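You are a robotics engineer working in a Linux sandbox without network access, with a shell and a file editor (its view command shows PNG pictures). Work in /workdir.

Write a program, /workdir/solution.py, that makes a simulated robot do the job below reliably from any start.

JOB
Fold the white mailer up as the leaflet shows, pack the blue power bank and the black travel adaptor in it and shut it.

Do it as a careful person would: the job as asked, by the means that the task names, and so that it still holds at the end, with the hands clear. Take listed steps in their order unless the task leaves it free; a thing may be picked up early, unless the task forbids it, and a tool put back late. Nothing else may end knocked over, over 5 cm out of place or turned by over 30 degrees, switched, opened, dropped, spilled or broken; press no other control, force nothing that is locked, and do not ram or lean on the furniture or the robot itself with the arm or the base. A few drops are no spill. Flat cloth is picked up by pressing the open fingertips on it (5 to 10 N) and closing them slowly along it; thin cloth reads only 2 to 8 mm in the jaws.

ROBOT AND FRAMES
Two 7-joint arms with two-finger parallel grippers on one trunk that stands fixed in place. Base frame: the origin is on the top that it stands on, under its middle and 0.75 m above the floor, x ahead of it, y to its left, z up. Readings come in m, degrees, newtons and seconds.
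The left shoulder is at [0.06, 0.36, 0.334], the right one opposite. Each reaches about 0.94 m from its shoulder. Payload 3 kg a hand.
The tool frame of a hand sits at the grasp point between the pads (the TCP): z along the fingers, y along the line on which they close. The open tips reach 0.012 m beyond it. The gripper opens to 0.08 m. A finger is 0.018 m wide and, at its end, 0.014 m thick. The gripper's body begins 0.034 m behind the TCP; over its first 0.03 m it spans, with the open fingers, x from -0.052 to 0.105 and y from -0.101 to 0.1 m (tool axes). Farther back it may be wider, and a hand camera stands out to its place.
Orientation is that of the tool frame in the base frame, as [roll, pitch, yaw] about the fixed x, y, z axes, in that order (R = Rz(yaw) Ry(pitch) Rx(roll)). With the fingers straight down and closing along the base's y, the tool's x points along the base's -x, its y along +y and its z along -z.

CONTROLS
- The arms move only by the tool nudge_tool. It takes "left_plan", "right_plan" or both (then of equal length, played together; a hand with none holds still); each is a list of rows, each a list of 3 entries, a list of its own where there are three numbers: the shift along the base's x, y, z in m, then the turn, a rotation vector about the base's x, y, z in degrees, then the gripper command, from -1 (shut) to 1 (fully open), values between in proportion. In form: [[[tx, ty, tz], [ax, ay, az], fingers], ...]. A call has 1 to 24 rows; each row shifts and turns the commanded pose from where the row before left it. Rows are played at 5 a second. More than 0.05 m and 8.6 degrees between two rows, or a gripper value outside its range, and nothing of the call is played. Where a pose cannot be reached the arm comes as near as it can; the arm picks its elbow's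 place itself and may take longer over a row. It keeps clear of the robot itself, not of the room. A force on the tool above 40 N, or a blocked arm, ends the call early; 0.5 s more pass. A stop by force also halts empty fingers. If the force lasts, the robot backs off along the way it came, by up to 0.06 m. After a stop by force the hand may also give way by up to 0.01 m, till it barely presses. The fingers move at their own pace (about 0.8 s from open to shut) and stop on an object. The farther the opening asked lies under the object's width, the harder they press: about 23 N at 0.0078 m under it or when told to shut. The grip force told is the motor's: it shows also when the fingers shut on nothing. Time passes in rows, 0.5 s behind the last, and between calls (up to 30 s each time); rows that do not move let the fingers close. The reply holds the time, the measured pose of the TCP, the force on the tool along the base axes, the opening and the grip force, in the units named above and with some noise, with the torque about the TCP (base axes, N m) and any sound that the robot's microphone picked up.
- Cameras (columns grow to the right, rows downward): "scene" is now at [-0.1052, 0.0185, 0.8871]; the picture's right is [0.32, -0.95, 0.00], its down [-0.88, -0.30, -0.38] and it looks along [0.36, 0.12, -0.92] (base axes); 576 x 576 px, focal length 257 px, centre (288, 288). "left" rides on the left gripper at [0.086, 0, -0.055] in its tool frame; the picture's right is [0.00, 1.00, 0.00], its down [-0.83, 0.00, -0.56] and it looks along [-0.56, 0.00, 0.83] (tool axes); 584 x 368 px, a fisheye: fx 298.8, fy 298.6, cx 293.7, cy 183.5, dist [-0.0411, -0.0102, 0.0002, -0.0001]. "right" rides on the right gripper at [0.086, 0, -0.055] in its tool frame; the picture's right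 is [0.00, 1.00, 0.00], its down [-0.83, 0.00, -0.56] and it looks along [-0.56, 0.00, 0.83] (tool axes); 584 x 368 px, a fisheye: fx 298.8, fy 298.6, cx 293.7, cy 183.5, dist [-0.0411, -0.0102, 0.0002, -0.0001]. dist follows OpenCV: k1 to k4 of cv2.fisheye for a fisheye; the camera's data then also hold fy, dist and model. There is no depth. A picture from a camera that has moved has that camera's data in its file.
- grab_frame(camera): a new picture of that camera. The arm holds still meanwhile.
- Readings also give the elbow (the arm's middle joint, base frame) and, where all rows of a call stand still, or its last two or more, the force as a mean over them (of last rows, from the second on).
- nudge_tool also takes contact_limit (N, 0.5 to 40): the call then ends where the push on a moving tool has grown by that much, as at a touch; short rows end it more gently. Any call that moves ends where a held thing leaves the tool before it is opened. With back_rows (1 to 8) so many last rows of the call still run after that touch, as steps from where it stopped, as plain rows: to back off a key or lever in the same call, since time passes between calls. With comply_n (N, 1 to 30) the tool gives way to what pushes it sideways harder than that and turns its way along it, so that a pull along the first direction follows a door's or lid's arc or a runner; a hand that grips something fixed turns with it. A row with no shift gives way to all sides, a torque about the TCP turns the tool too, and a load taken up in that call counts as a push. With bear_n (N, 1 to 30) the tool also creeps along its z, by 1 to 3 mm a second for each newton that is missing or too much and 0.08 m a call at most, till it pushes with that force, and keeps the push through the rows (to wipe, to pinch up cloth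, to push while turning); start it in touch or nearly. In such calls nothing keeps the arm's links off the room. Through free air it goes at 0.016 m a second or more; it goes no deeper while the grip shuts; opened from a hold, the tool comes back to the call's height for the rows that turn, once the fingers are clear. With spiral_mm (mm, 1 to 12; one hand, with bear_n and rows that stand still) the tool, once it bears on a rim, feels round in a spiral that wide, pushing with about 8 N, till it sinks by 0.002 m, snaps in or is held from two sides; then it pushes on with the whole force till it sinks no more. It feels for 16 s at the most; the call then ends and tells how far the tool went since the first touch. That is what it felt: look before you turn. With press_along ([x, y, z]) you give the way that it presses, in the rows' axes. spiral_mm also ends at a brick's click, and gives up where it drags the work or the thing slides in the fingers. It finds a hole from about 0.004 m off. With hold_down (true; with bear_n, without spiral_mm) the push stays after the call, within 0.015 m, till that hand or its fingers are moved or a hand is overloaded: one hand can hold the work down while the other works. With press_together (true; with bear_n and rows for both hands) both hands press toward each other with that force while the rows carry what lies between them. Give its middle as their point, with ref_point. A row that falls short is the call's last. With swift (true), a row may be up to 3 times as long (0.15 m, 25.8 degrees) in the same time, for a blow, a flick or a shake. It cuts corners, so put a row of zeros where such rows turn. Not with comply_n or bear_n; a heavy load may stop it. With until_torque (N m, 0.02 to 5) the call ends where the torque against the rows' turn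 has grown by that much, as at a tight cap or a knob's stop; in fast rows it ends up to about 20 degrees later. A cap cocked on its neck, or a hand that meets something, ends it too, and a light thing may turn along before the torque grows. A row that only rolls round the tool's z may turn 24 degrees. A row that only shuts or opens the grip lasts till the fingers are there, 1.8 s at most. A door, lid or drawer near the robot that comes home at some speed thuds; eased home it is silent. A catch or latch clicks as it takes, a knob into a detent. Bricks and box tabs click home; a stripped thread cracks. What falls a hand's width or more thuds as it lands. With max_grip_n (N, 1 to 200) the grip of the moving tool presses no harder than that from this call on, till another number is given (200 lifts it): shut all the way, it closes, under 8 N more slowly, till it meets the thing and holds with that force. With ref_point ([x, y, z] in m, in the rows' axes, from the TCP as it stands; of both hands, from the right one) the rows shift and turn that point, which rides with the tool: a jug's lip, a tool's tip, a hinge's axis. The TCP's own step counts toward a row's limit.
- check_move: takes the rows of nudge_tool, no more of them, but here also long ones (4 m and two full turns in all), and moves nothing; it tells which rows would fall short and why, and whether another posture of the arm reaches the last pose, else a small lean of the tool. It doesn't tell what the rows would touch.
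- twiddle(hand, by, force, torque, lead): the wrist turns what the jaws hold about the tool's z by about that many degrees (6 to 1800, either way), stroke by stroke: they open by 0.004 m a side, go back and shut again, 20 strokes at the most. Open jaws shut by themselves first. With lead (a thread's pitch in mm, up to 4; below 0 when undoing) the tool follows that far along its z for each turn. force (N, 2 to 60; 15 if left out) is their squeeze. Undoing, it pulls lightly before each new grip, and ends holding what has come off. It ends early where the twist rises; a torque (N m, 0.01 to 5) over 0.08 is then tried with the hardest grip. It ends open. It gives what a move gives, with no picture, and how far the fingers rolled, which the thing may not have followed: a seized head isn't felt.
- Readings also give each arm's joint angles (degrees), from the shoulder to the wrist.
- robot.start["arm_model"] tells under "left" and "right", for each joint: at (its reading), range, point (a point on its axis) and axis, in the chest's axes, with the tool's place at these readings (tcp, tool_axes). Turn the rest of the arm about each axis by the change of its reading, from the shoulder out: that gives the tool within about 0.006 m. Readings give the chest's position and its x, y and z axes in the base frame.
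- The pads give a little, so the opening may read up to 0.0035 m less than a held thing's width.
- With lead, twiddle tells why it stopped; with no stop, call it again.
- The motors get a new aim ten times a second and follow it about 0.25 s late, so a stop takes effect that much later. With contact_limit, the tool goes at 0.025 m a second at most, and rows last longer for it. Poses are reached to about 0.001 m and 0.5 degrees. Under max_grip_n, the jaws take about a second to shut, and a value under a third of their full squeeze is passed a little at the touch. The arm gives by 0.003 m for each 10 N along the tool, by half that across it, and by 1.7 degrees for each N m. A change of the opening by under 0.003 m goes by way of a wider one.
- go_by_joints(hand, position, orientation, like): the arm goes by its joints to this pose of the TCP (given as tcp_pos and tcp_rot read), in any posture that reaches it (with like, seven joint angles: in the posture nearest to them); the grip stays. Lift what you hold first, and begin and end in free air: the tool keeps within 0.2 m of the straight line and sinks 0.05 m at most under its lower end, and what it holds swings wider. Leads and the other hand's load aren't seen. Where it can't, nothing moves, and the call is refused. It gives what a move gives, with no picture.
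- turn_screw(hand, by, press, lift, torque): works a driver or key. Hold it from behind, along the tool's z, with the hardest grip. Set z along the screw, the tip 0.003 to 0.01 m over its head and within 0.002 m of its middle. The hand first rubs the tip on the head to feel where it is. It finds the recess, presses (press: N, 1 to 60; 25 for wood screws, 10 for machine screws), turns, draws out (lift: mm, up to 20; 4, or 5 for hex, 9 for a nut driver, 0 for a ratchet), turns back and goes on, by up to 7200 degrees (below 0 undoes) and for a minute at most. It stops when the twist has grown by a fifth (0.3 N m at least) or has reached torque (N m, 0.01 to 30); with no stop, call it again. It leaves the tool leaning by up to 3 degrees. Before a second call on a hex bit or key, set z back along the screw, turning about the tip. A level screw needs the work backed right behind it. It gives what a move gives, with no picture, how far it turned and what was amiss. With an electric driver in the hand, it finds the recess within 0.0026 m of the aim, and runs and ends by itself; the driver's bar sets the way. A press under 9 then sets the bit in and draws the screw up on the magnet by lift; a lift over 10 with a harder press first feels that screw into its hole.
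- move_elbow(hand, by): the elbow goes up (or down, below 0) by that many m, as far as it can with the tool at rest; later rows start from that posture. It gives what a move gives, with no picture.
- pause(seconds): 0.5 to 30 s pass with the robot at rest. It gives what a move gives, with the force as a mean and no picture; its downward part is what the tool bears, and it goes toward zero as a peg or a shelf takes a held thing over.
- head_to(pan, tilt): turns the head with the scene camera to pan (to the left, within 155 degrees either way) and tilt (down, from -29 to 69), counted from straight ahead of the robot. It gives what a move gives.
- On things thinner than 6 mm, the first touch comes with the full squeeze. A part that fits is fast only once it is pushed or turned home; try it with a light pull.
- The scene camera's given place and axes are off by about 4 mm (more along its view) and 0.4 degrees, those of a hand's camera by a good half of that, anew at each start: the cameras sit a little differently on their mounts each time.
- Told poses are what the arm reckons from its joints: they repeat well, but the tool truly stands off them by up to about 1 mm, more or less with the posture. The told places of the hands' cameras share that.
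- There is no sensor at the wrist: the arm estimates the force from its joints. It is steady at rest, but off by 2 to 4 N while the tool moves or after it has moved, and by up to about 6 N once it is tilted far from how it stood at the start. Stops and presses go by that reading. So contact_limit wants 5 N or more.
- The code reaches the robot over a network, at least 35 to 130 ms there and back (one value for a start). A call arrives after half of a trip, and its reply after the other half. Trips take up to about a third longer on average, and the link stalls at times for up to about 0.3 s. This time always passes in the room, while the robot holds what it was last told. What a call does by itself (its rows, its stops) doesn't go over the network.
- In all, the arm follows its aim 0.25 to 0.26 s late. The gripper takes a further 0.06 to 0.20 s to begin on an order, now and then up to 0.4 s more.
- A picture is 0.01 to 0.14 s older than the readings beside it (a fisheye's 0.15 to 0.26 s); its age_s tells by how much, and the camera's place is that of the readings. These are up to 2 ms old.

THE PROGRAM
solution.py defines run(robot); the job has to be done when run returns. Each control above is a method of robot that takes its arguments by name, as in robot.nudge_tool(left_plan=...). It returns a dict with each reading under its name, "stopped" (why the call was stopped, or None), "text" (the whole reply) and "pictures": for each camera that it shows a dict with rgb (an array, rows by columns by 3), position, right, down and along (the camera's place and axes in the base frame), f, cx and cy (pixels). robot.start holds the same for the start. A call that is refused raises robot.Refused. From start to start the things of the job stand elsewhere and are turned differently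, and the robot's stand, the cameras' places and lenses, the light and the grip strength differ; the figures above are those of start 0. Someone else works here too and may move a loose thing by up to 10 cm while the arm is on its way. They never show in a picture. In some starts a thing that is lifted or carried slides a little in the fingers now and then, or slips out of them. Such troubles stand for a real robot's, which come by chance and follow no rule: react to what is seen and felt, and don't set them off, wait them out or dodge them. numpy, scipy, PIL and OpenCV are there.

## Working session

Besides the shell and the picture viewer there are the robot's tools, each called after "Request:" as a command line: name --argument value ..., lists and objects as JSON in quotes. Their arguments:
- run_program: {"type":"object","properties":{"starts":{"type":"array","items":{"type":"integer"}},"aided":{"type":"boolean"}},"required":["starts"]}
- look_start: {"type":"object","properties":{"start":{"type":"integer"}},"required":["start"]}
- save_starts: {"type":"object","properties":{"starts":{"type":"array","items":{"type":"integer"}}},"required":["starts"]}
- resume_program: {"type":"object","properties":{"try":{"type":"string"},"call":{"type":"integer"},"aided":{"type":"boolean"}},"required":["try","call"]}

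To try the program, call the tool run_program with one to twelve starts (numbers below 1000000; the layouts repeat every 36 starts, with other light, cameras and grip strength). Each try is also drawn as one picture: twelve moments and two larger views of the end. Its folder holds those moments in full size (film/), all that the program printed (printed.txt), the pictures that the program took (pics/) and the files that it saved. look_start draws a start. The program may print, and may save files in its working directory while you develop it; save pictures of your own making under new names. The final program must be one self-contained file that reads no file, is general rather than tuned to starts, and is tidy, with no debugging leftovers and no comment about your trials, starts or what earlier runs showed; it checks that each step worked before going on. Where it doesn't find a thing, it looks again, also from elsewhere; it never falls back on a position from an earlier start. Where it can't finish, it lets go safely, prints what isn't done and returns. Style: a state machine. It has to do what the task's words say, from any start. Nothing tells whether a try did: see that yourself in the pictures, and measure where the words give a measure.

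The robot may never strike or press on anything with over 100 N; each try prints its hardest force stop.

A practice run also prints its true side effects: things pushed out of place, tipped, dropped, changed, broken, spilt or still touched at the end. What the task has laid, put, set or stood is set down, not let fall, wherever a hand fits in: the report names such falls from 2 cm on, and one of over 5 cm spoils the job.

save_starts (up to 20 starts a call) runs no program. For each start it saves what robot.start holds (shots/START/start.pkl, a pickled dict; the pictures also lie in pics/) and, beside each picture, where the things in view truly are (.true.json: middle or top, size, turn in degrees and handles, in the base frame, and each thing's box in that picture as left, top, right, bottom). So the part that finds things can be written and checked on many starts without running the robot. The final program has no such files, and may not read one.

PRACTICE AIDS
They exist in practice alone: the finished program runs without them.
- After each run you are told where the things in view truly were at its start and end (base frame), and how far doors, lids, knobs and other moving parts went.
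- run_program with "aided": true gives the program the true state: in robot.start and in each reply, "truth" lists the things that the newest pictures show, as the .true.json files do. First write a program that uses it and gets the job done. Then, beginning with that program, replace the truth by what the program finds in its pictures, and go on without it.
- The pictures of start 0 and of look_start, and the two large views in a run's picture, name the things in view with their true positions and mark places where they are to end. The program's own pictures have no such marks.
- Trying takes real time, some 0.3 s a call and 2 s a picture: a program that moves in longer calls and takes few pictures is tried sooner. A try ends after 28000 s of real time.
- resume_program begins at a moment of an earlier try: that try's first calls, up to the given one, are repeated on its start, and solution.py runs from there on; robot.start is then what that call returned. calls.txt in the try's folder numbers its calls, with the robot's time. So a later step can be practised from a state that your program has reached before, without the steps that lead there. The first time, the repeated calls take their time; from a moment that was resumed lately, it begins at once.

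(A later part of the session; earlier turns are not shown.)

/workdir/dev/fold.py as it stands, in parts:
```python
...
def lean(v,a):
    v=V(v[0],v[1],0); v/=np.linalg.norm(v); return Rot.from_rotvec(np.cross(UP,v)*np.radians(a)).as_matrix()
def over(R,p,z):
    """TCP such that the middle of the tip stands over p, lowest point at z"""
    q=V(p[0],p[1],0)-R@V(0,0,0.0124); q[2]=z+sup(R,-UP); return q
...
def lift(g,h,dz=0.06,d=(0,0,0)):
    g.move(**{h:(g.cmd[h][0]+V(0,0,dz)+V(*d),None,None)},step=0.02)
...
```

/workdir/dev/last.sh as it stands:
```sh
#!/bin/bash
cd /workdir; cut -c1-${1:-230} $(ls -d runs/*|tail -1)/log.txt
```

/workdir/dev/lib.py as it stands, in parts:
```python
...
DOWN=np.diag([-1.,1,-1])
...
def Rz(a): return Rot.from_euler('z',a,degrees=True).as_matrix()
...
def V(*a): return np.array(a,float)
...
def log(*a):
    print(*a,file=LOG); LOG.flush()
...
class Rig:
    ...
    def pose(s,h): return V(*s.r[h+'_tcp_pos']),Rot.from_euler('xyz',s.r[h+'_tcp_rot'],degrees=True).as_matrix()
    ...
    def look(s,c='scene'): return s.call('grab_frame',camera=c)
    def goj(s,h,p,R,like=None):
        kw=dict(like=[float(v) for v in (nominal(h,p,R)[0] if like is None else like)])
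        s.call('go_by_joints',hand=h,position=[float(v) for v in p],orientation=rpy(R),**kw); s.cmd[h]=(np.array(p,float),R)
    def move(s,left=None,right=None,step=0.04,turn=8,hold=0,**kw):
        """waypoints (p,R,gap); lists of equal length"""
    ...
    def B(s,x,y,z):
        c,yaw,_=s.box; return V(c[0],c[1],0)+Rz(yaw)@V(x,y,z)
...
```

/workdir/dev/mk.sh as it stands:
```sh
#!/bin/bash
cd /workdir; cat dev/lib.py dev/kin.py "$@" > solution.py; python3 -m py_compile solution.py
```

View /workdir/tmp/m.png

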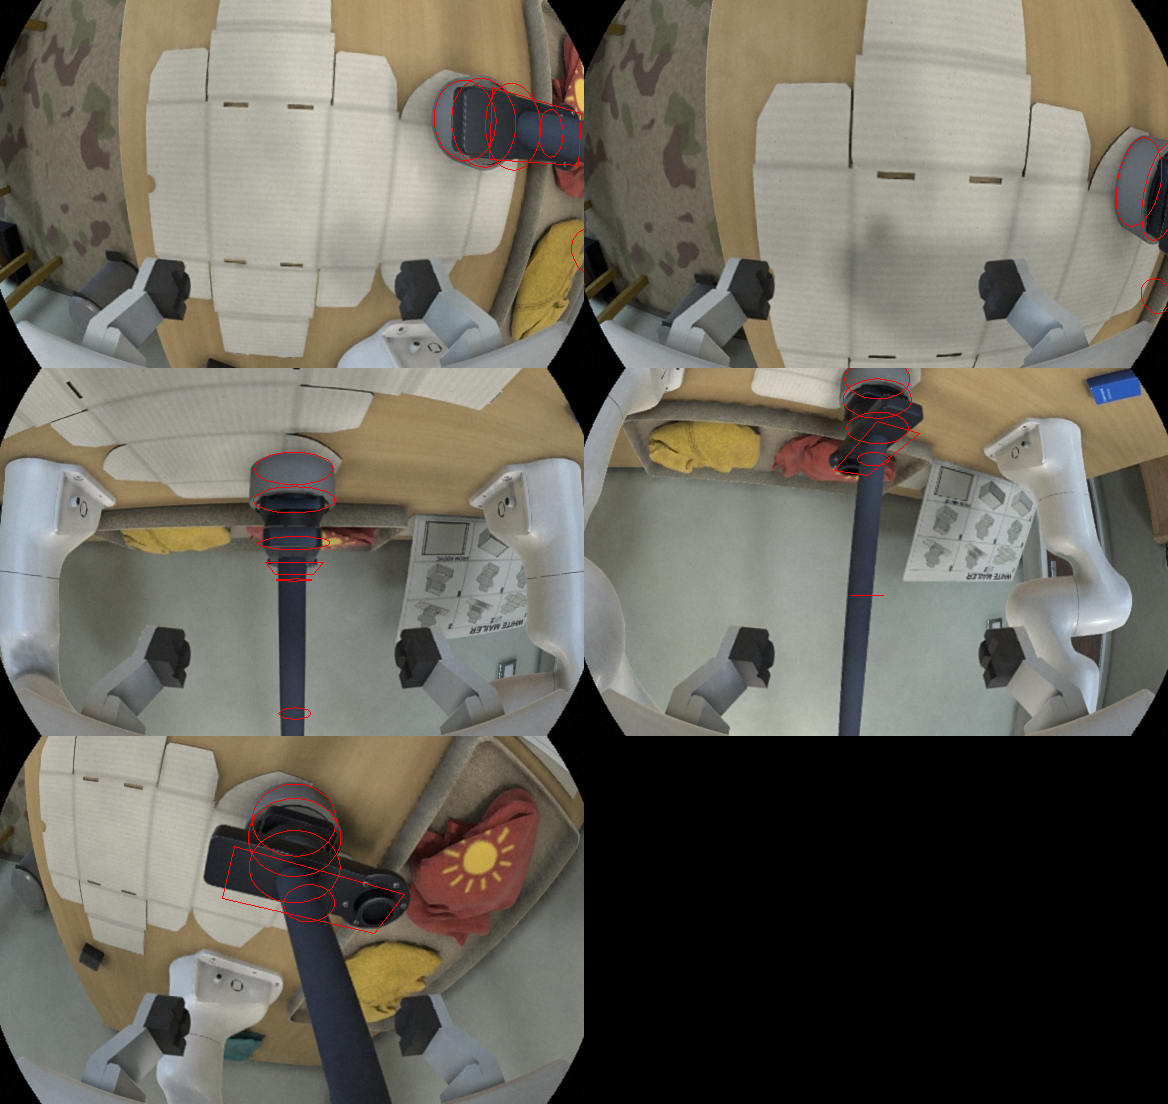

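```bash
cd /workdir; cat > dev/push.py <<'EOF'
# ---- the flat blank and how it slides
HALF=np.array([(0.012,-0.134),(0.090,-0.134),(0.090,-0.132),(0.121,-0.130),(0.146,-0.116),(0.146,-0.0628),(0.166,-0.0628),(0.166,-0.0588),(0.243,-0.056),
 (0.243,0.056),(0.166,0.0588),(0.166,0.0628),(0.146,0.0628),(0.146,0.116),(0.121,0.130),(0.090,0.132),(0.082,0.137),(0.093,0.138),(0.105,0.144),(0.121,0.157),(0.133,0.170),
 (0.145,0.187),(0.145,0.224),(0.082,0.246),(0.082,0.253),(0.0765,0.253),(0.0765,0.298),(0.071,0.312),(0.057,0.318)])
OUTLINE=np.vstack([HALF,HALF[::-1]*(-1,1)])
MIDDLE=V(0,0.058); GYRE=0.15
BASE={'left':V(0.06,0.36),'right':V(0.06,-0.36)}
def turn2(v,a):
    c,s=np.cos(a),np.sin(a); return np.stack([c*v[...,0]-s*v[...,1],s*v[...,0]+c*v[...,1]],-1)
def push_table():
    """seats of the fingertip (x, y), way in, force directions"""
    r=0.012; seats=[]
    def edge(a,b,n):
        a,b=V(*a),V(*b); t=(b-a)/np.linalg.norm(b-a); nin=V(-t[1],t[0])
        for p in np.linspace(a,b,n): seats.append((p-r*nin,nin,(-14,0,14)))
    edge((0.035,-0.134),(0.095,-0.134),3); edge((0.146,-0.101),(0.146,-0.095),1); edge((0.185,-0.058),(0.22,-0.057),2); edge((0.243,-0.035),(0.243,0.035),3)
    edge((0.22,0.057),(0.185,0.058),2); edge((0.146,0.095),(0.146,0.101),1); edge((0.145,0.205),(0.145,0.21),1); edge((0.125,0.231),(0.115,0.2345),1); edge((0.0765,0.285),(0.0765,0.29),1); edge((0.04,0.318),(0.0,0.318),2)
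    d=math.sqrt(0.5)
    seats+=[(V(0.158,-0.075),V(-d,d),(-50,-25,0,25,50)),(V(0.158,0.075),V(-d,-d),(-50,-25,0,25,50)),(V(0.127,0.143),V(-1,-0.1),(-50,-25,0,25,50)),(V(0.089,0.256),V(-0.82,-0.57),(-40,-20,0,20,40))]
    seats+=[(p*(-1,1),n*(-1,1),a) for p,n,a in seats if p[0]>1e-6]
    S=np.array([p for p,n,A in seats for a in A])-MIDDLE; N=np.array([n for p,n,A in seats for a in A]); F=np.array([turn2(n,math.radians(a)) for p,n,A in seats for a in A])
    w=(S[:,0]*F[:,1]-S[:,1]*F[:,0])/GYRE**2; w=np.where(np.abs(w)<1e-3,1e-3,w)
    speed=np.hypot(F[:,0]-w*S[:,1],F[:,1]+w*S[:,0]); F=F/speed[:,None]; w=w/speed
    lengths=V(0.008,0.016,0.026,0.04,0.06,0.08,0.105,0.13,0.16,0.19,0.22,0.25)
    A=w[:,None]*lengths; pole=np.stack([-F[:,1],F[:,0]],-1)[:,None]/w[:,None,None]
    shift=pole-turn2(pole,A); tip=shift+turn2(S[:,None],A)
    return dict(seat=S,way=N,turn=A,shift=shift,tip=np.concatenate([(S-0.03*N)[:,None],S[:,None],tip],1),length=lengths)
PUSH=push_table()
def can_push(h,P,room):
    x,y=P[...,0],P[...,1]; r=np.hypot(x-BASE[h][0],y-BASE[h][1]); out=y*np.sign(BASE[h][1])
    return (r>0.32)&(r<0.72)&(x>np.where(out>0.15,0.2,0.15 if h=='left' else 0.135))&(out>-0.16)&(out<0.62)&(room.hand(P)>0.035)
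RIM=OUTLINE[[3,4,8,9,21,22,27,28]]; RIM=np.vstack([RIM,RIM*(-1,1),[(0,-0.134),(0,0.318),(0.243,0),(-0.243,0)]])-MIDDLE
def wrap(a): return (a+np.pi)%(2*np.pi)-np.pi
def plan_push(pose,goal,room,depth=7,width=40):
    def mid(p): return np.r_[p[:2]+turn2(MIDDLE,p[2]),p[2]]
    G=mid(goal)
    def far(S): return np.sqrt((S[...,0]-G[0])**2+(S[...,1]-G[1])**2+(0.17*wrap(S[...,2]-G[2]))**2)
    S=mid(pose)[None]; cost=np.zeros(1); first=np.zeros((1,3),int); best=(1e9,None,0)
    for step in range(depth):
        c,a=S[:,None,None,:2],S[:,2][:,None,None]
        tip=c+turn2(PUSH['tip'][None],a)
        ok=[np.logical_and.accumulate(can_push(h,tip,room),2)[:,:,2:] for h in BASE]
        i,j,k=np.nonzero(ok[0]|ok[1])
        if not len(i): break
        N=np.c_[S[i,:2]+turn2(PUSH['shift'][j,k],S[i,2]),S[i,2]+PUSH['turn'][j,k]]
        bad=np.zeros(ok[0].shape); bad[i,j,k]=room.trouble(N[:,None,:2]+turn2(RIM[None],N[:,2:]),N[:,:2])
        bad=np.maximum.accumulate(bad,2)[i,j,k]
        C=cost[i]+1+bad+(PUSH['length'][k]/0.25)**2*0.6; d=far(N)
        near=np.where(ok[0][i,j,k]&(~ok[1][i,j,k]|(tip[i,j,1,1]+tip[i,j,k+2,1]<0)),0,1)
        M=np.c_[j,k,near] if step==0 else first[i]
        total=C+np.minimum(d/0.008,2+d/0.03); b=total.argmin()
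        if total[b]<best[0]: best=(total[b],M[b],step+1)
        order=np.argsort(C+d/0.06)[:3000]; cell=np.round(N[order]/(0.025,0.025,0.15)).astype(int)
        keep=order[np.sort(np.unique(cell,axis=0,return_index=True)[1])[:width]]
        S,cost,first=N[keep],C[keep],M[keep]
        if cost.min()+1>best[0]: break
    if best[1] is None: return None
    j,k,h=best[1]; m=mid(pose); a=pose[2]+PUSH['turn'][j,k]
    return dict(hand=list(BASE)[h],path=m[:2]+turn2(PUSH['tip'][j,:k+3],pose[2]),after=np.r_[m[:2]+turn2(PUSH['shift'][j,k],pose[2])-turn2(MIDDLE,a),a],steps=best[2],cost=best[0],seat=PUSH['seat'][j]+MIDDLE,j=j,k=k)
class Room:
    """true stand, for practice"""
    def __init__(s,kind,discs=()):
        s.table=(-0.45,0.38) if kind=='A' else (-0.1,0.72)
        s.boxes=[(-0.41,-0.12,-0.25,0.5),(-0.14,0.11,0.67,0.95)] if kind=='A' else [(0.42,0.7,-0.53,0.52)]+([(0.19,0.43,-0.53,-0.30)] if kind=='B' else [])
        s.boxes+=[(x-0.04,x+0.04,y-0.04,y+0.04) for x,y in discs]
    def hand(s,P):
        d=np.full(P.shape[:-1],1.0)
        for x0,x1,y0,y1 in s.boxes:
            dx=np.maximum(x0-P[...,0],P[...,0]-x1); dy=np.maximum(y0-P[...,1],P[...,1]-y1)
            d=np.minimum(d,np.hypot(np.maximum(dx,0),np.maximum(dy,0))+np.minimum(np.maximum(dx,dy),0))
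        return d
    def trouble(s,P,M):
        hit=np.maximum(0.02-s.hand(P).min(1),0); off=np.maximum(np.maximum(P[...,0]-s.table[1],s.table[0]-P[...,0]).max(1)-0.08,0)
        return (hit/0.015)**2+(off/0.04)**2
EOF
cat > dev/tpush.py <<'EOF'
import os,glob,time
os.chdir('/workdir/tmp')
for f in ('lib','kin','fold','push'): exec(open(f'/workdir/dev/{f}.py').read())
import cv2
m=cv2.moments((OUTLINE*1000).astype('f4')); print('centroid',m['m10']/m['m00'],m['m01']/m['m00'],len(PUSH['seat']))
rng=np.random.default_rng(0)
for s in range(36):
    T={}
    for f in glob.glob(f'/workdir/shots/{s}/pics/*.true.json'):
        d=json.load(open(f)); d=d['things'] if isinstance(d,dict) else d
        for t in d: T[t['name']]=t
    t=T['white mailer']; pose=V(*t['centre'][:2],math.radians(t['yaw']))
    room=Room('C' if s==1 else 'B' if s in (3,9,24,27) else 'A',[T[n]['centre'][:2] for n in ('blue power bank','black travel adaptor') if abs(T[n]['centre'][1])>0.5]); goal=V(0.06,0,-np.pi/2); o=''; t0=time.time()
    for n in range(20):
        e=pose-goal
        if abs(e[0])<0.012 and abs(e[1])<0.02 and abs(wrap(e[2]))<0.06: break
        p=plan_push(pose,goal,room)
        if p is None: o+=' NONE'; break
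        d=p['after']-pose; L=PUSH['length'][p['k']]; pose=p['after']+rng.normal(size=3)*V(1,1,5)*(0.002+0.04*L); o+=f" {p['hand'][0]}{p['steps']}/{p['cost']:.0f}"
    print(s,n,o,f'{time.time()-t0:.1f}s')
EOF
python3 dev/tpush.py
```

```text
centroid 0.0 61.29785791378192 139
0 19  r2/18 l1/16 l1/15 l1/15 r1/16 l1/16 r1/16 r1/16 r1/16 r1/16 r1/16 r1/16 r1/16 r1/17 r1/16 r1/16 r1/16 r1/16 r1/16 r1/17 2.4s
1 15  r1/19 r1/18 l1/18 l1/18 l1/18 l1/18 l1/19 l1/19 l1/19 l1/20 l1/20 l1/20 l1/21 l1/22 l1/22 NONE 0.2s
2 19  r2/20 l1/18 l1/17 l1/17 l1/16 r1/16 l1/16 r1/17 r1/17 r1/17 r1/17 r1/17 r1/17 r1/17 r1/17 r1/17 r1/18 r1/18 r1/18 r1/19 2.3s
3 19  l2/14 l1/13 l1/12 r1/12 r1/12 r1/12 l1/12 l1/12 r1/12 l1/12 l1/12 r1/12 l1/12 l1/12 r1/12 l1/12 r1/12 r1/12 r1/12 r1/12 3.3s
4 19  r1/21 l1/21 l1/21 l1/20 r1/20 r1/20 l2/20 l1/19 l1/20 l1/19 l1/19 l1/18 r1/19 r1/19 r1/19 r1/19 r1/19 l1/19 r1/19 l1/19 2.7s
5 19  r2/13 l1/12 r1/11 r1/10 r1/8 r1/8 r1/8 r1/8 r1/8 r1/8 r1/8 r1/8 r1/8 r1/8 r1/8 r1/8 r1/8 r1/8 r1/8 r1/8 4.2s
6 19  l2/16 r1/15 r1/14 l2/12 l3/8 l2/7 l1/7 l1/6 l1/6 l1/6 r1/5 l1/6 r1/6 l1/6 l1/7 l1/7 l1/7 l1/7 l1/6 l1/6 2.8s
7 19  l2/18 l3/16 r2/15 l1/15 r1/14 r1/14 r1/15 r1/15 l1/16 l1/16 l1/16 l1/15 l1/15 l1/15 l1/15 l1/15 l1/15 r1/15 l1/16 l1/16 3.0s
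8 19  l4/14 l3/11 l2/10 r1/10 l1/8 r1/9 r1/8 r1/7 r1/7 r1/7 r1/7 r1/7 r1/7 r1/7 r1/7 r1/7 r1/7 r1/7 r1/7 r1/7 4.8s
9 19  r1/8 r1/8 r1/8 r1/8 r1/8 r1/8 r1/9 r1/9 r1/9 r1/9 r1/9 r1/9 r1/9 r1/9 r1/9 r1/9 r1/9 r1/9 r1/9 r1/9 2.6s
10 19  r4/22 r2/21 l1/19 l1/17 l1/17 l1/18 r1/18 l1/18 r1/18 r1/18 r1/18 r1/18 r1/19 r1/19 r1/20 r1/21 r1/23 r1/25 r1/25 r1/26 0.9s
11 19  l2/18 l1/17 l1/17 l1/17 l1/17 l1/18 r1/18 r1/18 r1/18 r1/19 r1/19 r1/19 r1/19 r1/20 r1/20 r1/21 r1/21 r1/21 r1/22 r1/24 0.8s
12 19  l1/15 r5/10 l4/9 l3/8 l2/7 l1/6 l1/5 r1/5 l1/6 l1/6 l1/6 l1/6 l1/6 l1/5 l1/6 l1/6 l1/6 l1/8 l1/8 l1/8 2.4s
13 19  r1/23 r1/23 r1/23 r1/23 r1/23 r1/23 r1/23 r1/23 r1/23 r1/23 r1/23 r1/24 r1/24 r1/24 r1/24 r1/24 r1/24 r1/24 r1/24 r1/25 1.8s
14 19  l1/17 l1/16 l1/17 r1/16 l1/17 r1/17 l1/17 l1/17 l1/17 l1/17 l1/17 l1/17 l1/17 l1/17 l1/18 l1/18 r1/18 r1/19 r1/20 r1/21 2.0s
15 19  r2/21 l1/20 l1/18 l1/18 l1/18 l1/18 l1/18 l1/19 l1/19 l1/19 l1/19 l1/19 l1/19 r1/19 r1/19 r1/19 r1/19 l1/19 l1/19 l1/19 1.5s
16 6  l1/21 l1/20 l1/21 l1/22 l1/23 l1/24 NONE 0.2s
17 19  l1/27 l1/20 l1/17 l1/17 r1/17 r1/18 r1/18 r1/18 r1/18 r1/18 r1/18 r1/18 r1/19 r1/19 r1/20 r1/20 r1/20 r1/21 r1/22 r1/22 1.6s
18 19  l1/27 l1/27 l1/28 l1/30 l1/32 l1/33 l1/35 l1/36 l1/36 l1/37 r1/37 r1/35 r1/19 r1/17 r1/16 r1/16 r1/15 r1/14 r1/15 r1/17 1.3s
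19 19  r1/27 r1/25 r1/23 r1/21 r1/20 r1/18 r1/18 r1/18 r1/18 l1/18 l1/18 l1/18 l1/18 l1/18 l1/18 l1/18 l1/18 l1/18 l1/18 l1/18 1.3s
20 19  r3/20 r2/19 l1/18 l1/16 r1/16 r1/16 r1/16 r1/16 r1/16 r1/16 r1/16 r1/16 r1/16 r1/16 r1/17 r1/17 r1/16 r1/17 r1/17 r1/17 2.6s
21 19  r1/32 l1/14 r1/15 r1/15 r1/15 r1/15 r1/15 r1/16 r1/16 r1/16 r1/16 r1/16 l1/14 r1/14 l1/14 r1/14 l1/14 r1/14 l1/14 r1/14 3.5s
22 19  l2/17 l1/16 r1/17 r1/17 r1/17 r1/17 l1/18 l1/18 r1/18 l1/18 l1/17 l1/18 r1/18 l1/18 l1/19 r1/20 l1/20 r1/21 l1/21 r1/21 1.7s
23 19  r3/21 r2/20 l1/19 l1/19 l1/19 l1/19 l1/19 l1/19 l1/19 l1/19 l1/19 l1/19 l1/19 l1/19 r1/19 l1/19 l1/20 l1/20 l1/20 l1/20 1.0s
24 19  l1/10 l1/10 l1/10 l1/10 l1/10 l1/10 l1/10 l1/10 l1/10 l1/10 l1/10 l1/11 l1/11 l1/11 l1/11 l1/11 l1/11 l1/11 l1/11 l1/11 3.1s
25 19  r2/14 r1/13 l1/13 l1/13 l1/13 l1/14 l1/14 l1/13 l1/13 l1/14 l1/14 l1/14 l1/14 l1/15 l1/15 l1/15 l1/15 r1/14 l1/12 l1/11 3.4s
26 19  r3/17 l2/16 l1/15 l1/14 r1/14 r1/15 r1/15 r1/15 r1/16 r1/14 l1/14 r1/14 l1/14 r1/14 l1/13 r1/13 l1/13 r1/13 l1/13 r1/13 3.3s
27 19  r1/9 r1/10 r1/10 r1/10 r1/10 r1/10 r1/10 r1/10 r1/10 r1/10 r1/10 r1/10 r1/10 r1/10 r1/10 r1/10 r1/10 r1/10 r1/11 r1/11 1.9s
28 19  r1/22 r3/20 r2/23 l1/20 l1/18 l1/18 r1/18 l1/18 r1/18 r1/18 l1/18 r1/18 r1/18 r1/18 r1/18 r1/19 r1/19 r1/20 r1/20 r1/20 1.1s
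29 19  l2/17 l1/16 r1/14 l1/14 l1/13 l1/15 l1/18 l1/18 r1/18 r1/17 r1/19 l1/20 l1/22 r1/23 l1/22 r1/21 r1/21 r1/19 l1/21 r1/22 1.0s
30 19  l2/17 l1/15 r1/15 r1/15 r1/15 r1/16 r1/16 r1/16 r1/15 r1/15 r1/16 r1/16 r1/16 r1/16 l1/16 l1/16 l1/16 l1/16 l1/16 r1/16 2.2s
31 19  r2/20 l1/19 l1/17 r1/19 r1/20 r1/20 r1/20 r1/20 r1/20 r1/20 r1/21 r1/21 r1/20 r1/20 r1/20 r1/20 r1/20 r1/20 r1/21 r1/21 1.6s
32 19  l2/18 l1/16 r1/16 r1/16 r1/16 r1/16 r1/16 r1/16 l1/17 l1/16 l1/17 l1/17 l1/17 l1/17 l1/17 l1/17 l1/17 l1/17 r1/18 r1/18 2.1s
33 19  l1/15 r3/12 l2/11 l1/9 l1/10 r1/10 r1/9 r1/7 r1/6 l1/7 r1/6 r1/6 r1/6 r1/6 r1/6 l1/6 r1/6 r1/6 r1/6 l1/6 4.2s
34 19  l1/18 l1/17 l1/16 r1/16 l1/16 r1/16 r1/16 r1/16 r1/16 r1/16 r1/16 r1/16 r1/16 r1/16 r1/16 r1/16 r1/16 r1/17 r1/17 r1/17 2.2s
35 19  r2/20 l1/19 l1/18 l1/18 l1/18 l1/18 l1/18 l1/18 l1/18 l1/18 r1/18 r1/19 l1/18 l1/18 l1/18 l1/18 l1/19 l1/18 l1/18 l1/18 2.1s
```

```bash
cd /workdir; cat > dev/e11.py <<'EOF'
def run(robot):
    g=Rig(robot)
    g.goj('left',V(0.40,0.40,0.3),DOWN); g.goj('right',V(0.28,0.03,0.12),Rz(90)@DOWN); g.look('scene')
    R0=Rz(90)@DOWN; sg=1
    for name,R,gap in (('flat closed',R0,0),('flat open',R0,0.04),('ytilt+20',lean((0,1),20)@R0,0),('ytilt+40',lean((0,1),40)@R0,0),('xtilt+15',lean((1,0),15)@R0,0),('xtilt+2 open',lean((1,0),2)@R0,0.03),('both',lean((1,1),25)@R0,0)):
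        p=V(0.25,0.06,0)
        g.move(right=(over(R,p,0.03),R,gap),hold=2); g.move(right=(over(R,p,0.006),R,gap),step=0.02,hold=1)
        for deep in (0.0008,0.003):
            g.move(right=(over(R,p,0.003-deep+(0.0005 if 'open' in name and 'x' in name else 0)),R,gap),step=0.002,hold=1); b0=g.box[0].copy(); p0=g.pose('right')[0]; F0=V(*g.r['right_contact_force'])
            p=p+V(0,0.012*sg,0); sg=-sg
            r=g.move(right=(over(R,p,0.003-deep),R,gap),step=0.001,hold=1)
            log(name,deep,'hand',np.round((g.pose('right')[0]-p0)*1000,1),'box',np.round((g.box[0]-b0)*1000),F0,V(*g.r['right_contact_force']),r['stopped'] and 'STOP')
        lift(g,'right',0.03)
EOF
dev/mk.sh dev/fold.py dev/e11.py
```

```text
(no output)
```

Request:
run_program --starts '[26]' --aided true

```text
start 26: the program ran to its end; ended at 91 s after 52 calls; force stops 0; side effects: none; picture: runs/020_start26/film.png
truly, at the start (base frame, m): white mailer middle [0.228, 0.082, 0.002], turned 87.0 degrees; blue power bank middle [0.26, -0.279, 0.011], turned 77.0 degrees; white mailer inside top [0.224, 0.082, 0.003], turned 87.0 degrees; black travel adaptor middle [0.312, 0.379, 0.013], turned 155.0 degrees; white mailer right front ear middle [0.33, 0.195, 0.002], turned to -0.0 degrees (shut 90.0, open 0.0); white mailer right inner wall middle [0.238, 0.291, 0.002], turned to 0.0 degrees (shut 90.0, open 0.0); white mailer right wall top middle [0.236, 0.252, 0.002], turned to 0.0 degrees (shut 90.0, open 0.0); white mailer right outer wall middle [0.234, 0.212, 0.002], turned to 0.0 degrees (shut 90.0, open 0.0)
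truly, at the end (base frame, m): white mailer middle [0.231, 0.059, 0.002], turned 85.0 degrees; blue power bank middle [0.26, -0.279, 0.011], turned 77.0 degrees; white mailer inside top [0.227, 0.06, 0.003], turned 85.0 degrees; black travel adaptor middle [0.312, 0.379, 0.013], turned 155.0 degrees; white mailer front wall middle [0.329, 0.052, 0.002], turned to 0.0 degrees (shut 90.0, open 0.0); white mailer back wall middle [0.133, 0.067, 0.002], turned to -0.0 degrees (shut 90.0, open 0.0); white mailer right outer wall middle [0.242, 0.189, 0.002], turned to 0.0 degrees (shut 90.0, open 0.0); white mailer right front ear middle [0.337, 0.169, 0.002], turned to 0.0 degrees (shut 90.0, open 0.0); white mailer left outer wall middle [0.221, -0.07, 0.002], turned to 0.0 degrees (shut 90.0, open 0.0); white mailer left front ear middle [0.318, -0.066, 0.002], turned to 0.0 degrees (shut 90.0, open 0.0); white mailer right back ear middle [0.144, 0.184, 0.002], turned to 0.0 degrees (shut 90.0, open 0.0); white mailer right wall top middle [0.245, 0.229, 0.002], turned to -0.0 degrees (shut 90.0, open 0.0); white mailer left back ear middle [0.125, -0.05, 0.002], turned to 0.0 degrees (shut 90.0, open 0.0); white mailer left wall top middle [0.218, -0.11, 0.002], turned to -0.0 degrees (shut 90.0, open 0.0); white mailer right inner wall middle [0.248, 0.268, 0.002], turned to -0.0 degrees (shut 90.0, open 0.0); white mailer left inner wall middle [0.214, -0.149, 0.002], turned to -0.0 degrees (shut 90.0, open 0.0)
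truly, parts that move: white mailer right front ear turns from 90 (shut) to 0 (open) degrees: -0 at the start, -0 to -0 on the way, 0 at the end; white mailer right inner wall turns from 90 (shut) to 0 (open) degrees: 0 at the start, 0 to 0 on the way, -0 at the end; white mailer right wall top turns from 90 (shut) to 0 (open) degrees: 0 at the start, 0 to 0 on the way, -0 at the end; white mailer right outer wall turns from 90 (shut) to 0 (open) degrees: 0 at the start, 0 to 0 on the way, 0 at the end; white mailer right back ear turns from 90 (shut) to 0 (open) degrees: 0 at the start, 0 to 0 on the way, 0 at the end; white mailer front wall turns from 90 (shut) to 0 (open) degrees: 0 at the start, 0 to 0 on the way, 0 at the end; white mailer left front ear turns from 90 (shut) to 0 (open) degrees: -0 at the start, -0 to -0 on the way, 0 at the end; white mailer left outer wall turns from 90 (shut) to 0 (open) degrees: 0 at the start, 0 to 0 on the way, 0 at the end
```

```bash
cd /workdir; dev/last.sh
```

```text
flat closed 0.0008 hand [ 0.3 11.6  0. ] box [0. 7. 0.] [ 1.3 -2.3  3.8] [ 1.  -3.4  3.3] None
flat closed 0.003 hand [-0.3 -9.5 -0.1] box [ 0. -7.  0.] [-0.3 -4.6  8.6] [-0.9  3.8  6.9] None
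flat open 0.0008 hand [ 0.2 11.3  0. ] box [1. 3. 0.] [ 1.7 -0.9  3.9] [ 0.6 -2.2  4.4] None
flat open 0.003 hand [ 0.2 -9.9 -0.1] box [ 0. -5.  0.] [ 0.  -3.6  9.5] [-0.1  3.1  7.6] None
ytilt+20 0.0008 hand [-0.1 11.7 -0.1] box [0. 4. 0.] [-0.2 -1.3  3.6] [ 0.5 -3.1  5.9] None
ytilt+20 0.003 hand [-0.3 -9.5  0.2] box [ 1. -6.  0.] [-0.5 -5.5 11.9] [0.8 3.  9.1] None
ytilt+40 0.0008 hand [-0.1 12.1  0.1] box [1. 6. 0.] [ 0.7 -1.1  5.1] [ 0.7 -2.9  7.2] None
ytilt+40 0.003 hand [-0.1 -9.2  0. ] box [ 0. -7.  0.] [-0.2 -5.7 13.7] [ 0.9  4.8 11.4] None
xtilt+15 0.0008 hand [ 0.  11.3  0. ] box [0. 0. 0.] [1.6 0.8 0.5] [ 1.2 -1.  -1.1] None
xtilt+15 0.003 hand [  0.3 -11.    0. ] box [ 0. -7.  0.] [ 0.1 -1.2  3.2] [0.7 4.2 4.1] None
xtilt+2 open 0.0008 hand [-1.1 11.7 -0.1] box [0. 3. 0.] [ 0.7 -0.9  2.3] [0.3 0.  0.6] None
xtilt+2 open 0.003 hand [  0.8 -11.1   0. ] box [ 1. -7.  0.] [-0.6 -1.3  4.2] [0.2 3.  5.8] None
both 0.0008 hand [-0.6 12.3 -0.7] box [0. 0. 0.] [0.4 0.7 1.4] [ 1.1 -1.3  0.9] None
both 0.003 hand [  0.7 -11.5   0. ] box [ 0. -6.  0.] [ 0.1 -2.   3.8] [1.  0.7 3.4] None
```

```bash
cd /workdir; cat > dev/e11.py <<'EOF'
def run(robot):
    g=Rig(robot)
    g.goj('left',V(0.40,0.40,0.3),DOWN); g.goj('right',V(0.28,0.03,0.12),Rz(90)@DOWN); g.look('scene')
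    R0=Rz(90)@DOWN; sg=-1; p=g.B(0,0,0)
    for name,R,gap in (('flat',R0,0),('tilt',lean((1,0.6),22)@Rz(60)@DOWN,0)):
        g.move(right=(over(R,p,0.03),R,gap),hold=2); g.move(right=(over(R,p,0.006),R,gap),step=0.02,hold=1)
        for deep,step in ((0.001,0.0015),(0.001,0.003),(0.001,0.006),(0.0025,0.0015),(0.0025,0.003),(0.005,0.0015)):
          for d in (V(0.01,-0.034,0),V(-0.01,0.034,0)):
            g.move(right=(over(R,p,0.003-deep),R,gap),step=0.002); b0=g.box[0].copy(); y0=g.box[1]; p0=g.pose('right')[0]; F0=V(*g.r['right_contact_force'])
            p=p+d
            r=g.move(right=(over(R,p,0.003-deep),R,gap),step=step)
            log(name,deep,step,'hand',np.round((g.pose('right')[0]-p0)*1000,1),'box',np.round((g.box[0]-b0)*1000),g.box[1]-y0,F0,V(*g.r['right_contact_force']),r['stopped'] and 'STOP')
            if r['stopped']: g.move(right=(over(R,p,0.006),R,gap),step=0.01)
        lift(g,'right',0.03)
EOF
dev/mk.sh dev/fold.py dev/e11.py
```

```text
(no output)
```

Request:
run_program --starts '[26,25]' --aided true

```text
start 26: the program ran to its end; ended at 122 s after 62 calls; force stops 5, the hardest at 40 N; side effects: none; picture: runs/021_start26/film.png
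truly, at the start (base frame, m): white mailer middle [0.228, 0.082, 0.002], turned 87.0 degrees; blue power bank middle [0.26, -0.279, 0.011], turned 77.0 degrees; white mailer inside top [0.224, 0.082, 0.003], turned 87.0 degrees; black travel adaptor middle [0.312, 0.379, 0.013], turned 155.0 degrees; white mailer right front ear middle [0.33, 0.195, 0.002], turned to -0.0 degrees (shut 90.0, open 0.0); white mailer right inner wall middle [0.238, 0.291, 0.002], turned to 0.0 degrees (shut 90.0, open 0.0); white mailer right wall top middle [0.236, 0.252, 0.002], turned to 0.0 degrees (shut 90.0, open 0.0); white mailer right outer wall middle [0.234, 0.212, 0.002], turned to 0.0 degrees (shut 90.0, open 0.0)
truly, at the end (base frame, m): white mailer middle [0.247, 0.052, 0.002], turned 84.0 degrees; blue power bank middle [0.26, -0.279, 0.011], turned 77.0 degrees; white mailer inside top [0.243, 0.053, 0.003], turned 84.0 degrees; black travel adaptor middle [0.312, 0.379, 0.013], turned 155.0 degrees; white mailer back wall middle [0.15, 0.063, 0.002], turned to -0.0 degrees (shut 90.0, open 0.0); white mailer right outer wall middle [0.262, 0.181, 0.002], turned to -0.0 degrees (shut 90.0, open 0.0); white mailer right back ear middle [0.164, 0.18, 0.002], turned to 0.0 degrees (shut 90.0, open 0.0); white mailer front wall middle [0.344, 0.041, 0.002], turned to 0.1 degrees (shut 90.0, open 0.0); white mailer right wall top middle [0.266, 0.221, 0.002], turned to 0.0 degrees (shut 90.0, open 0.0); white mailer right front ear middle [0.356, 0.158, 0.002], turned to 0.0 degrees (shut 90.0, open 0.0); white mailer left outer wall middle [0.233, -0.077, 0.002], turned to 0.0 degrees (shut 90.0, open 0.0); white mailer left back ear middle [0.138, -0.054, 0.002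], turned to 0.2 degrees (shut 90.0, open 0.0); white mailer lid middle [0.054, 0.074, 0.002], turned to 0.0 degrees (shut 90.0, open 0.0); white mailer right inner wall middle [0.271, 0.26, 0.002], turned to -0.0 degrees (shut 90.0, open 0.0); white mailer left front ear middle [0.33, -0.075, 0.002], turned to 0.0 degrees (shut 90.0, open 0.0); white mailer right lid wing middle [0.066, 0.183, 0.002], turned to 0.0 degrees (shut 90.0, open 0.0)
truly, parts that move: white mailer right front ear turns from 90 (shut) to 0 (open) degrees: -0 at the start, -0 to -0 on the way, 0 at the end; white mailer right inner wall turns from 90 (shut) to 0 (open) degrees: 0 at the start, 0 to 0 on the way, -0 at the end; white mailer right wall top turns from 90 (shut) to 0 (open) degrees: 0 at the start, 0 to 0 on the way, 0 at the end; white mailer right outer wall turns from 90 (shut) to 0 (open) degrees: 0 at the start, 0 to 0 on the way, -0 at the end; white mailer right back ear turns from 90 (shut) to 0 (open) degrees: 0 at the start, 0 to 0 on the way, 0 at the end; white mailer front wall turns from 90 (shut) to 0 (open) degrees: 0 at the start, 0 to 0.1 on the way, 0.1 at the end; white mailer left front ear turns from 90 (shut) to 0 (open) degrees: -0 at the start, -0 to -0 on the way, 0 at the end; white mailer left outer wall turns from 90 (shut) to 0 (open) degrees: 0 at the start, 0 to 0.1 on the way, 0 at the end

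start 25: the program ran to its end; ended at 126 s after 62 calls; force stops 5, the hardest at 40 N; side effects: none; picture: runs/021_start25/film.png
truly, at the start (base frame, m): white mailer middle [0.226, 0.045, 0.002], turned 112.0 degrees; blue power bank middle [0.256, -0.374, 0.011], turned -80.0 degrees; white mailer inside top [0.222, 0.044, 0.003], turned 112.0 degrees; black travel adaptor middle [0.262, 0.403, 0.013], turned 166.0 degrees; white mailer left front ear middle [0.359, -0.029, 0.002], turned to -0.0 degrees (shut 90.0, open 0.0); white mailer left inner wall middle [0.303, -0.149, 0.002], turned to 0.0 degrees (shut 90.0, open 0.0); white mailer left wall top middle [0.288, -0.113, 0.002], turned to 0.0 degrees (shut 90.0, open 0.0); white mailer left outer wall middle [0.273, -0.076, 0.002], turned to 0.0 degrees (shut 90.0, open 0.0); white mailer front wall middle [0.317, 0.081, 0.002], turned to 0.0 degrees (shut 90.0, open 0.0); white mailer right front ear middle [0.272, 0.19, 0.002], turned to -0.0 degrees (shut 90.0, open 0.0)
truly, at the end (base frame, m): white mailer middle [0.248, -0.013, 0.002], turned 107.0 degrees; blue power bank middle [0.256, -0.374, 0.011], turned -80.0 degrees; white mailer inside top [0.244, -0.014, 0.003], turned 107.0 degrees; black travel adaptor middle [0.262, 0.403, 0.013], turned 166.0 degrees; white mailer right outer wall middle [0.211, 0.112, 0.002], turned to -0.0 degrees (shut 90.0, open 0.0); white mailer right wall top middle [0.199, 0.15, 0.002], turned to 0.0 degrees (shut 90.0, open 0.0); white mailer right back ear middle [0.122, 0.072, 0.002], turned to 0.0 degrees (shut 90.0, open 0.0); white mailer right front ear middle [0.307, 0.128, 0.002], turned to 0.0 degrees (shut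 90.0, open 0.0); white mailer front wall middle [0.342, 0.015, 0.002], turned to 0.1 degrees (shut 90.0, open 0.0); white mailer back wall middle [0.154, -0.041, 0.002], turned to 0.0 degrees (shut 90.0, open 0.0); white mailer right inner wall middle [0.188, 0.188, 0.002], turned to -0.0 degrees (shut 90.0, open 0.0); white mailer left outer wall middle [0.285, -0.137, 0.002], turned to 0.0 degrees (shut 90.0, open 0.0); white mailer right lid wing middle [0.03, 0.036, 0.002], turned to 0.0 degrees (shut 90.0, open 0.0); white mailer lid middle [0.062, -0.068, 0.002], turned to -0.0 degrees (shut 90.0, open 0.0); white mailer left back ear middle [0.189, -0.153, 0.002], turned to 0.3 degrees (shut 90.0, open 0.0); white mailer left front ear middle [0.374, -0.098, 0.002], turned to 0.0 degrees (shut 90.0, open 0.0)
truly, parts that move: white mailer left front ear turns from 90 (shut) to 0 (open) degrees: -0 at the start, -0 to -0 on the way, 0 at the end; white mailer left inner wall turns from 90 (shut) to 0 (open) degrees: 0 at the start, 0 to 0 on the way, -0 at the end; white mailer left wall top turns from 90 (shut) to 0 (open) degrees: 0 at the start, 0 to 0 on the way, 0 at the end; white mailer left outer wall turns from 90 (shut) to 0 (open) degrees: 0 at the start, 0 to 0 on the way, 0 at the end; white mailer front wall turns from 90 (shut) to 0 (open) degrees: 0 at the start, 0 to 0.1 on the way, 0.1 at the end; white mailer right front ear turns from 90 (shut) to 0 (open) degrees: -0 at the start, -0 to -0 on the way, 0 at the end; white mailer right inner wall turns from 90 (shut) to 0 (open) degrees: 0 at the start, 0 to 0 on the way, -0 at the end; white mailer right wall top turns from 90 (shut) to 0 (open) degrees: 0 at the start, 0 to 0 on the way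, 0 at the end
```

```bash
cd /workdir; cat runs/021_start26/log.txt; echo; cut -c1-80 runs/021_start25/log.txt; grep -c STOP runs/021_start25/log.txt
```

```text
flat 0.001 0.0015 hand [  9.1 -33.4  -0.2] box [ 4. -7.  0.] 0.0 [ 1.8 -2.1  4.4] [-1.   1.4  4.8] None
flat 0.001 0.0015 hand [0.4 1.  0.4] box [0. 1. 0.] 0.0 [-0.9  1.4  4.8] [-0.3 -0.1  0.9] STOP
flat 0.001 0.003 hand [  9.4 -33.1   0. ] box [ 3. -7.  0.] -1.0 [ 1.  -1.8  4.9] [2.  1.8 3.9] None
flat 0.001 0.003 hand [-9.4 33.   0.2] box [-1.  9.  0.] 1.0 [2.  1.5 3.8] [ 0.5 -2.4  3.3] None
flat 0.001 0.006 hand [  9.5 -33.4   0. ] box [ 2. -4.  0.] 0.0 [ 0.7 -3.   4. ] [0.  3.1 2.7] None
flat 0.001 0.006 hand [-3.2 13.4  0. ] box [0. 3. 0.] 0.0 [0.2 3.  2.7] [ 1.4 -0.8  1.1] STOP
flat 0.0025 0.0015 hand [  8.7 -32.6  -0.2] box [  5. -13.   0.] -1.0 [ 0.9 -2.3  6.6] [0.5 3.3 7.6] None
flat 0.0025 0.0015 hand [-5.7 20.3  0.2] box [-1. 12.  0.] 0.0 [0.5 3.3 7.7] [ 1.  -1.4  3.1] STOP
flat 0.0025 0.003 hand [  8.7 -31.6   0. ] box [  5. -14.   0.] 0.0 [ 0.4 -3.1  6.2] [-1.1  2.   9.7] None
flat 0.0025 0.003 hand [-2.1  6.1 -0.1] box [0. 4. 0.] 0.0 [-1.   2.2  9.8] [ 1.2 -1.   2.3] STOP
flat 0.005 0.0015 hand [  9.6 -30.1   0.1] box [  7. -20.   0.] -1.0 [-0.6 -5.1 13.7] [-2.3  4.8 11.6] None
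flat 0.005 0.0015 hand [0.2 0.8 0.1] box [0. 0. 0.] 0.0 [-2.4  3.9 11.4] [ 0.3 -0.5  1.5] STOP
tilt 0.001 0.0015 hand [ 10.1 -33.1  -0.1] box [  4. -21.   0.] -2.0 [ 1.2 -0.7  2.3] [0.1 0.2 2.9] None
tilt 0.001 0.0015 hand [-9.9 32.2 -0.2] box [-4. 21.  0.] 2.0 [0.3 0.3 3.1] [ 2.1 -3.2  3.6] None
tilt 0.001 0.003 hand [  9.5 -32.6   0.2] box [  4. -22.   0.] -2.0 [ 2.  -2.9  3.6] [1.  2.6 3. ] None
tilt 0.001 0.003 hand [-9.8 32.8  0.1] box [-5. 22.  0.] 1.0 [1.1 2.6 3.2] [ 2.3 -2.6  3.4] None
tilt 0.001 0.006 hand [  9.9 -33.2   0.3] box [  5. -20.   0.] -1.0 [ 2.4 -2.3  3.6] [-0.5  0.5  1.2] None
tilt 0.001 0.006 hand [-9.9 34.1 -0.2] box [-6. 24.  0.] 2.0 [-1.   0.9  3.1] [ 1.9 -3.   4.2] None
tilt 0.0025 0.0015 hand [ 10.1 -34.   -0.2] box [  5. -27.   0.] -2.0 [ 1.  -3.7  6.2] [-0.2  3.   5.7] None
tilt 0.0025 0.0015 hand [-9.3 33.5 -0.3] box [-6. 27.  0.] 1.0 [0.  2.5 5.5] [ 2.9 -3.8  5.9] None
tilt 0.0025 0.003 hand [  9.3 -33.    0.1] box [  5. -26.   0.] -2.0 [ 3.1 -3.9  5.7] [0.  1.6 7.5] None
tilt 0.0025 0.003 hand [-9.7 32.9  0. ] box [-6. 28.  0.] 2.0 [-0.1  1.3  7.4] [ 3.3 -4.6  7.8] None
tilt 0.005 0.0015 hand [  9.2 -30.6  -0.2] box [  6. -26.   0.] -2.0 [ 1.1 -6.3 11.4] [0.8 4.5 9.6] None
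tilt 0.005 0.0015 hand [-8.7 30.5  0.3] box [-6. 27.  0.] 2.0 [0.4 4.6 9.6] [ 2.6 -6.6 11.5] None

flat 0.001 0.0015 hand [  9.9 -33.3  -0.2] box [  5. -12.   0.] -1.0 [ 2.2 -3.7 
flat 0.001 0.0015 hand [-9.1 33.1  0.2] box [-2. 10.  0.] 0.0 [-0.1  2.   4. ] [
flat 0.001 0.003 hand [  9.1 -33.5   0.1] box [  6. -13.   0.] -1.0 [ 1.2 -1.7  
flat 0.001 0.003 hand [-5.2 18.5  0. ] box [-1.  3.  0.] 0.0 [ 0.5 -0.3  4.1] [1
flat 0.001 0.006 hand [ 10.4 -33.8  -0.1] box [ 3. -5.  0.] 0.0 [ 0.4 -0.4  4. ]
flat 0.001 0.006 hand [-1.7  5.8  0.2] box [0. 0. 0.] 0.0 [0.4 2.1 4.6] [ 1.2 -1
flat 0.0025 0.0015 hand [  9.5 -32.8   0.1] box [  5. -11.   0.] -1.0 [ 0.8 -1. 
flat 0.0025 0.0015 hand [-1.8  2.7  0.1] box [0. 1. 0.] 0.0 [0.  2.  7.5] [-0.1 
flat 0.0025 0.003 hand [  9.7 -31.8   0. ] box [  5. -16.   0.] -1.0 [ 0.8 -2.6 
flat 0.0025 0.003 hand [-1.   2.8 -0.1] box [0. 1. 0.] 0.0 [-1.5  3.   8.2] [-0.
flat 0.005 0.0015 hand [  9.2 -31.2   0. ] box [  7. -21.   0.] -1.0 [-1.3 -4.8 
flat 0.005 0.0015 hand [-0.8  1.1  0. ] box [0. 1. 0.] 0.0 [-2.4  3.6 11.7] [0.7
tilt 0.001 0.0015 hand [  9.7 -33.9  -0.3] box [  3. -19.   0.] -2.0 [ 0.5 -0.7 
tilt 0.001 0.0015 hand [-9.3 33.  -0.2] box [-4. 21.  0.] 2.0 [0.5 1.3 3.3] [ 0.
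tilt 0.001 0.003 hand [  9.6 -33.2  -0.2] box [  3. -21.   0.] -2.0 [-0.5 -1.6  
tilt 0.001 0.003 hand [-9.9 32.9  0.1] box [-4. 20.  0.] 2.0 [1.4 1.1 2.1] [ 1.5
tilt 0.001 0.006 hand [ 10.1 -34.2   0.1] box [  3. -18.   0.] -1.0 [ 1.4 -2.2  
tilt 0.001 0.006 hand [-10.1  34.2  -0.1] box [-3. 16.  0.] 1.0 [ 0.8 -0.2  2.4]
tilt 0.0025 0.0015 hand [  9.5 -33.    0.1] box [  3. -23.   0.] -2.0 [ 1.5 -2.4
tilt 0.0025 0.0015 hand [-8.8 33.3  0. ] box [-4. 25.  0.] 2.0 [1.8 0.3 4.1] [ 1
tilt 0.0025 0.003 hand [  9.3 -33.   -0.3] box [  3. -24.   0.] -2.0 [ 1.2 -3.  
tilt 0.0025 0.003 hand [-9.9 33.   0.3] box [-5. 24.  0.] 2.0 [-0.2  2.6  6.1] [
tilt 0.005 0.0015 hand [ 10.2 -31.3   0. ] box [  5. -22.   0.] -1.0 [ 0.4 -3.6 
tilt 0.005 0.0015 hand [-9.2 30.7  0. ] box [-6. 24. -1.] 1.0 [1.4 3.  9.2] [ 2.
5
```

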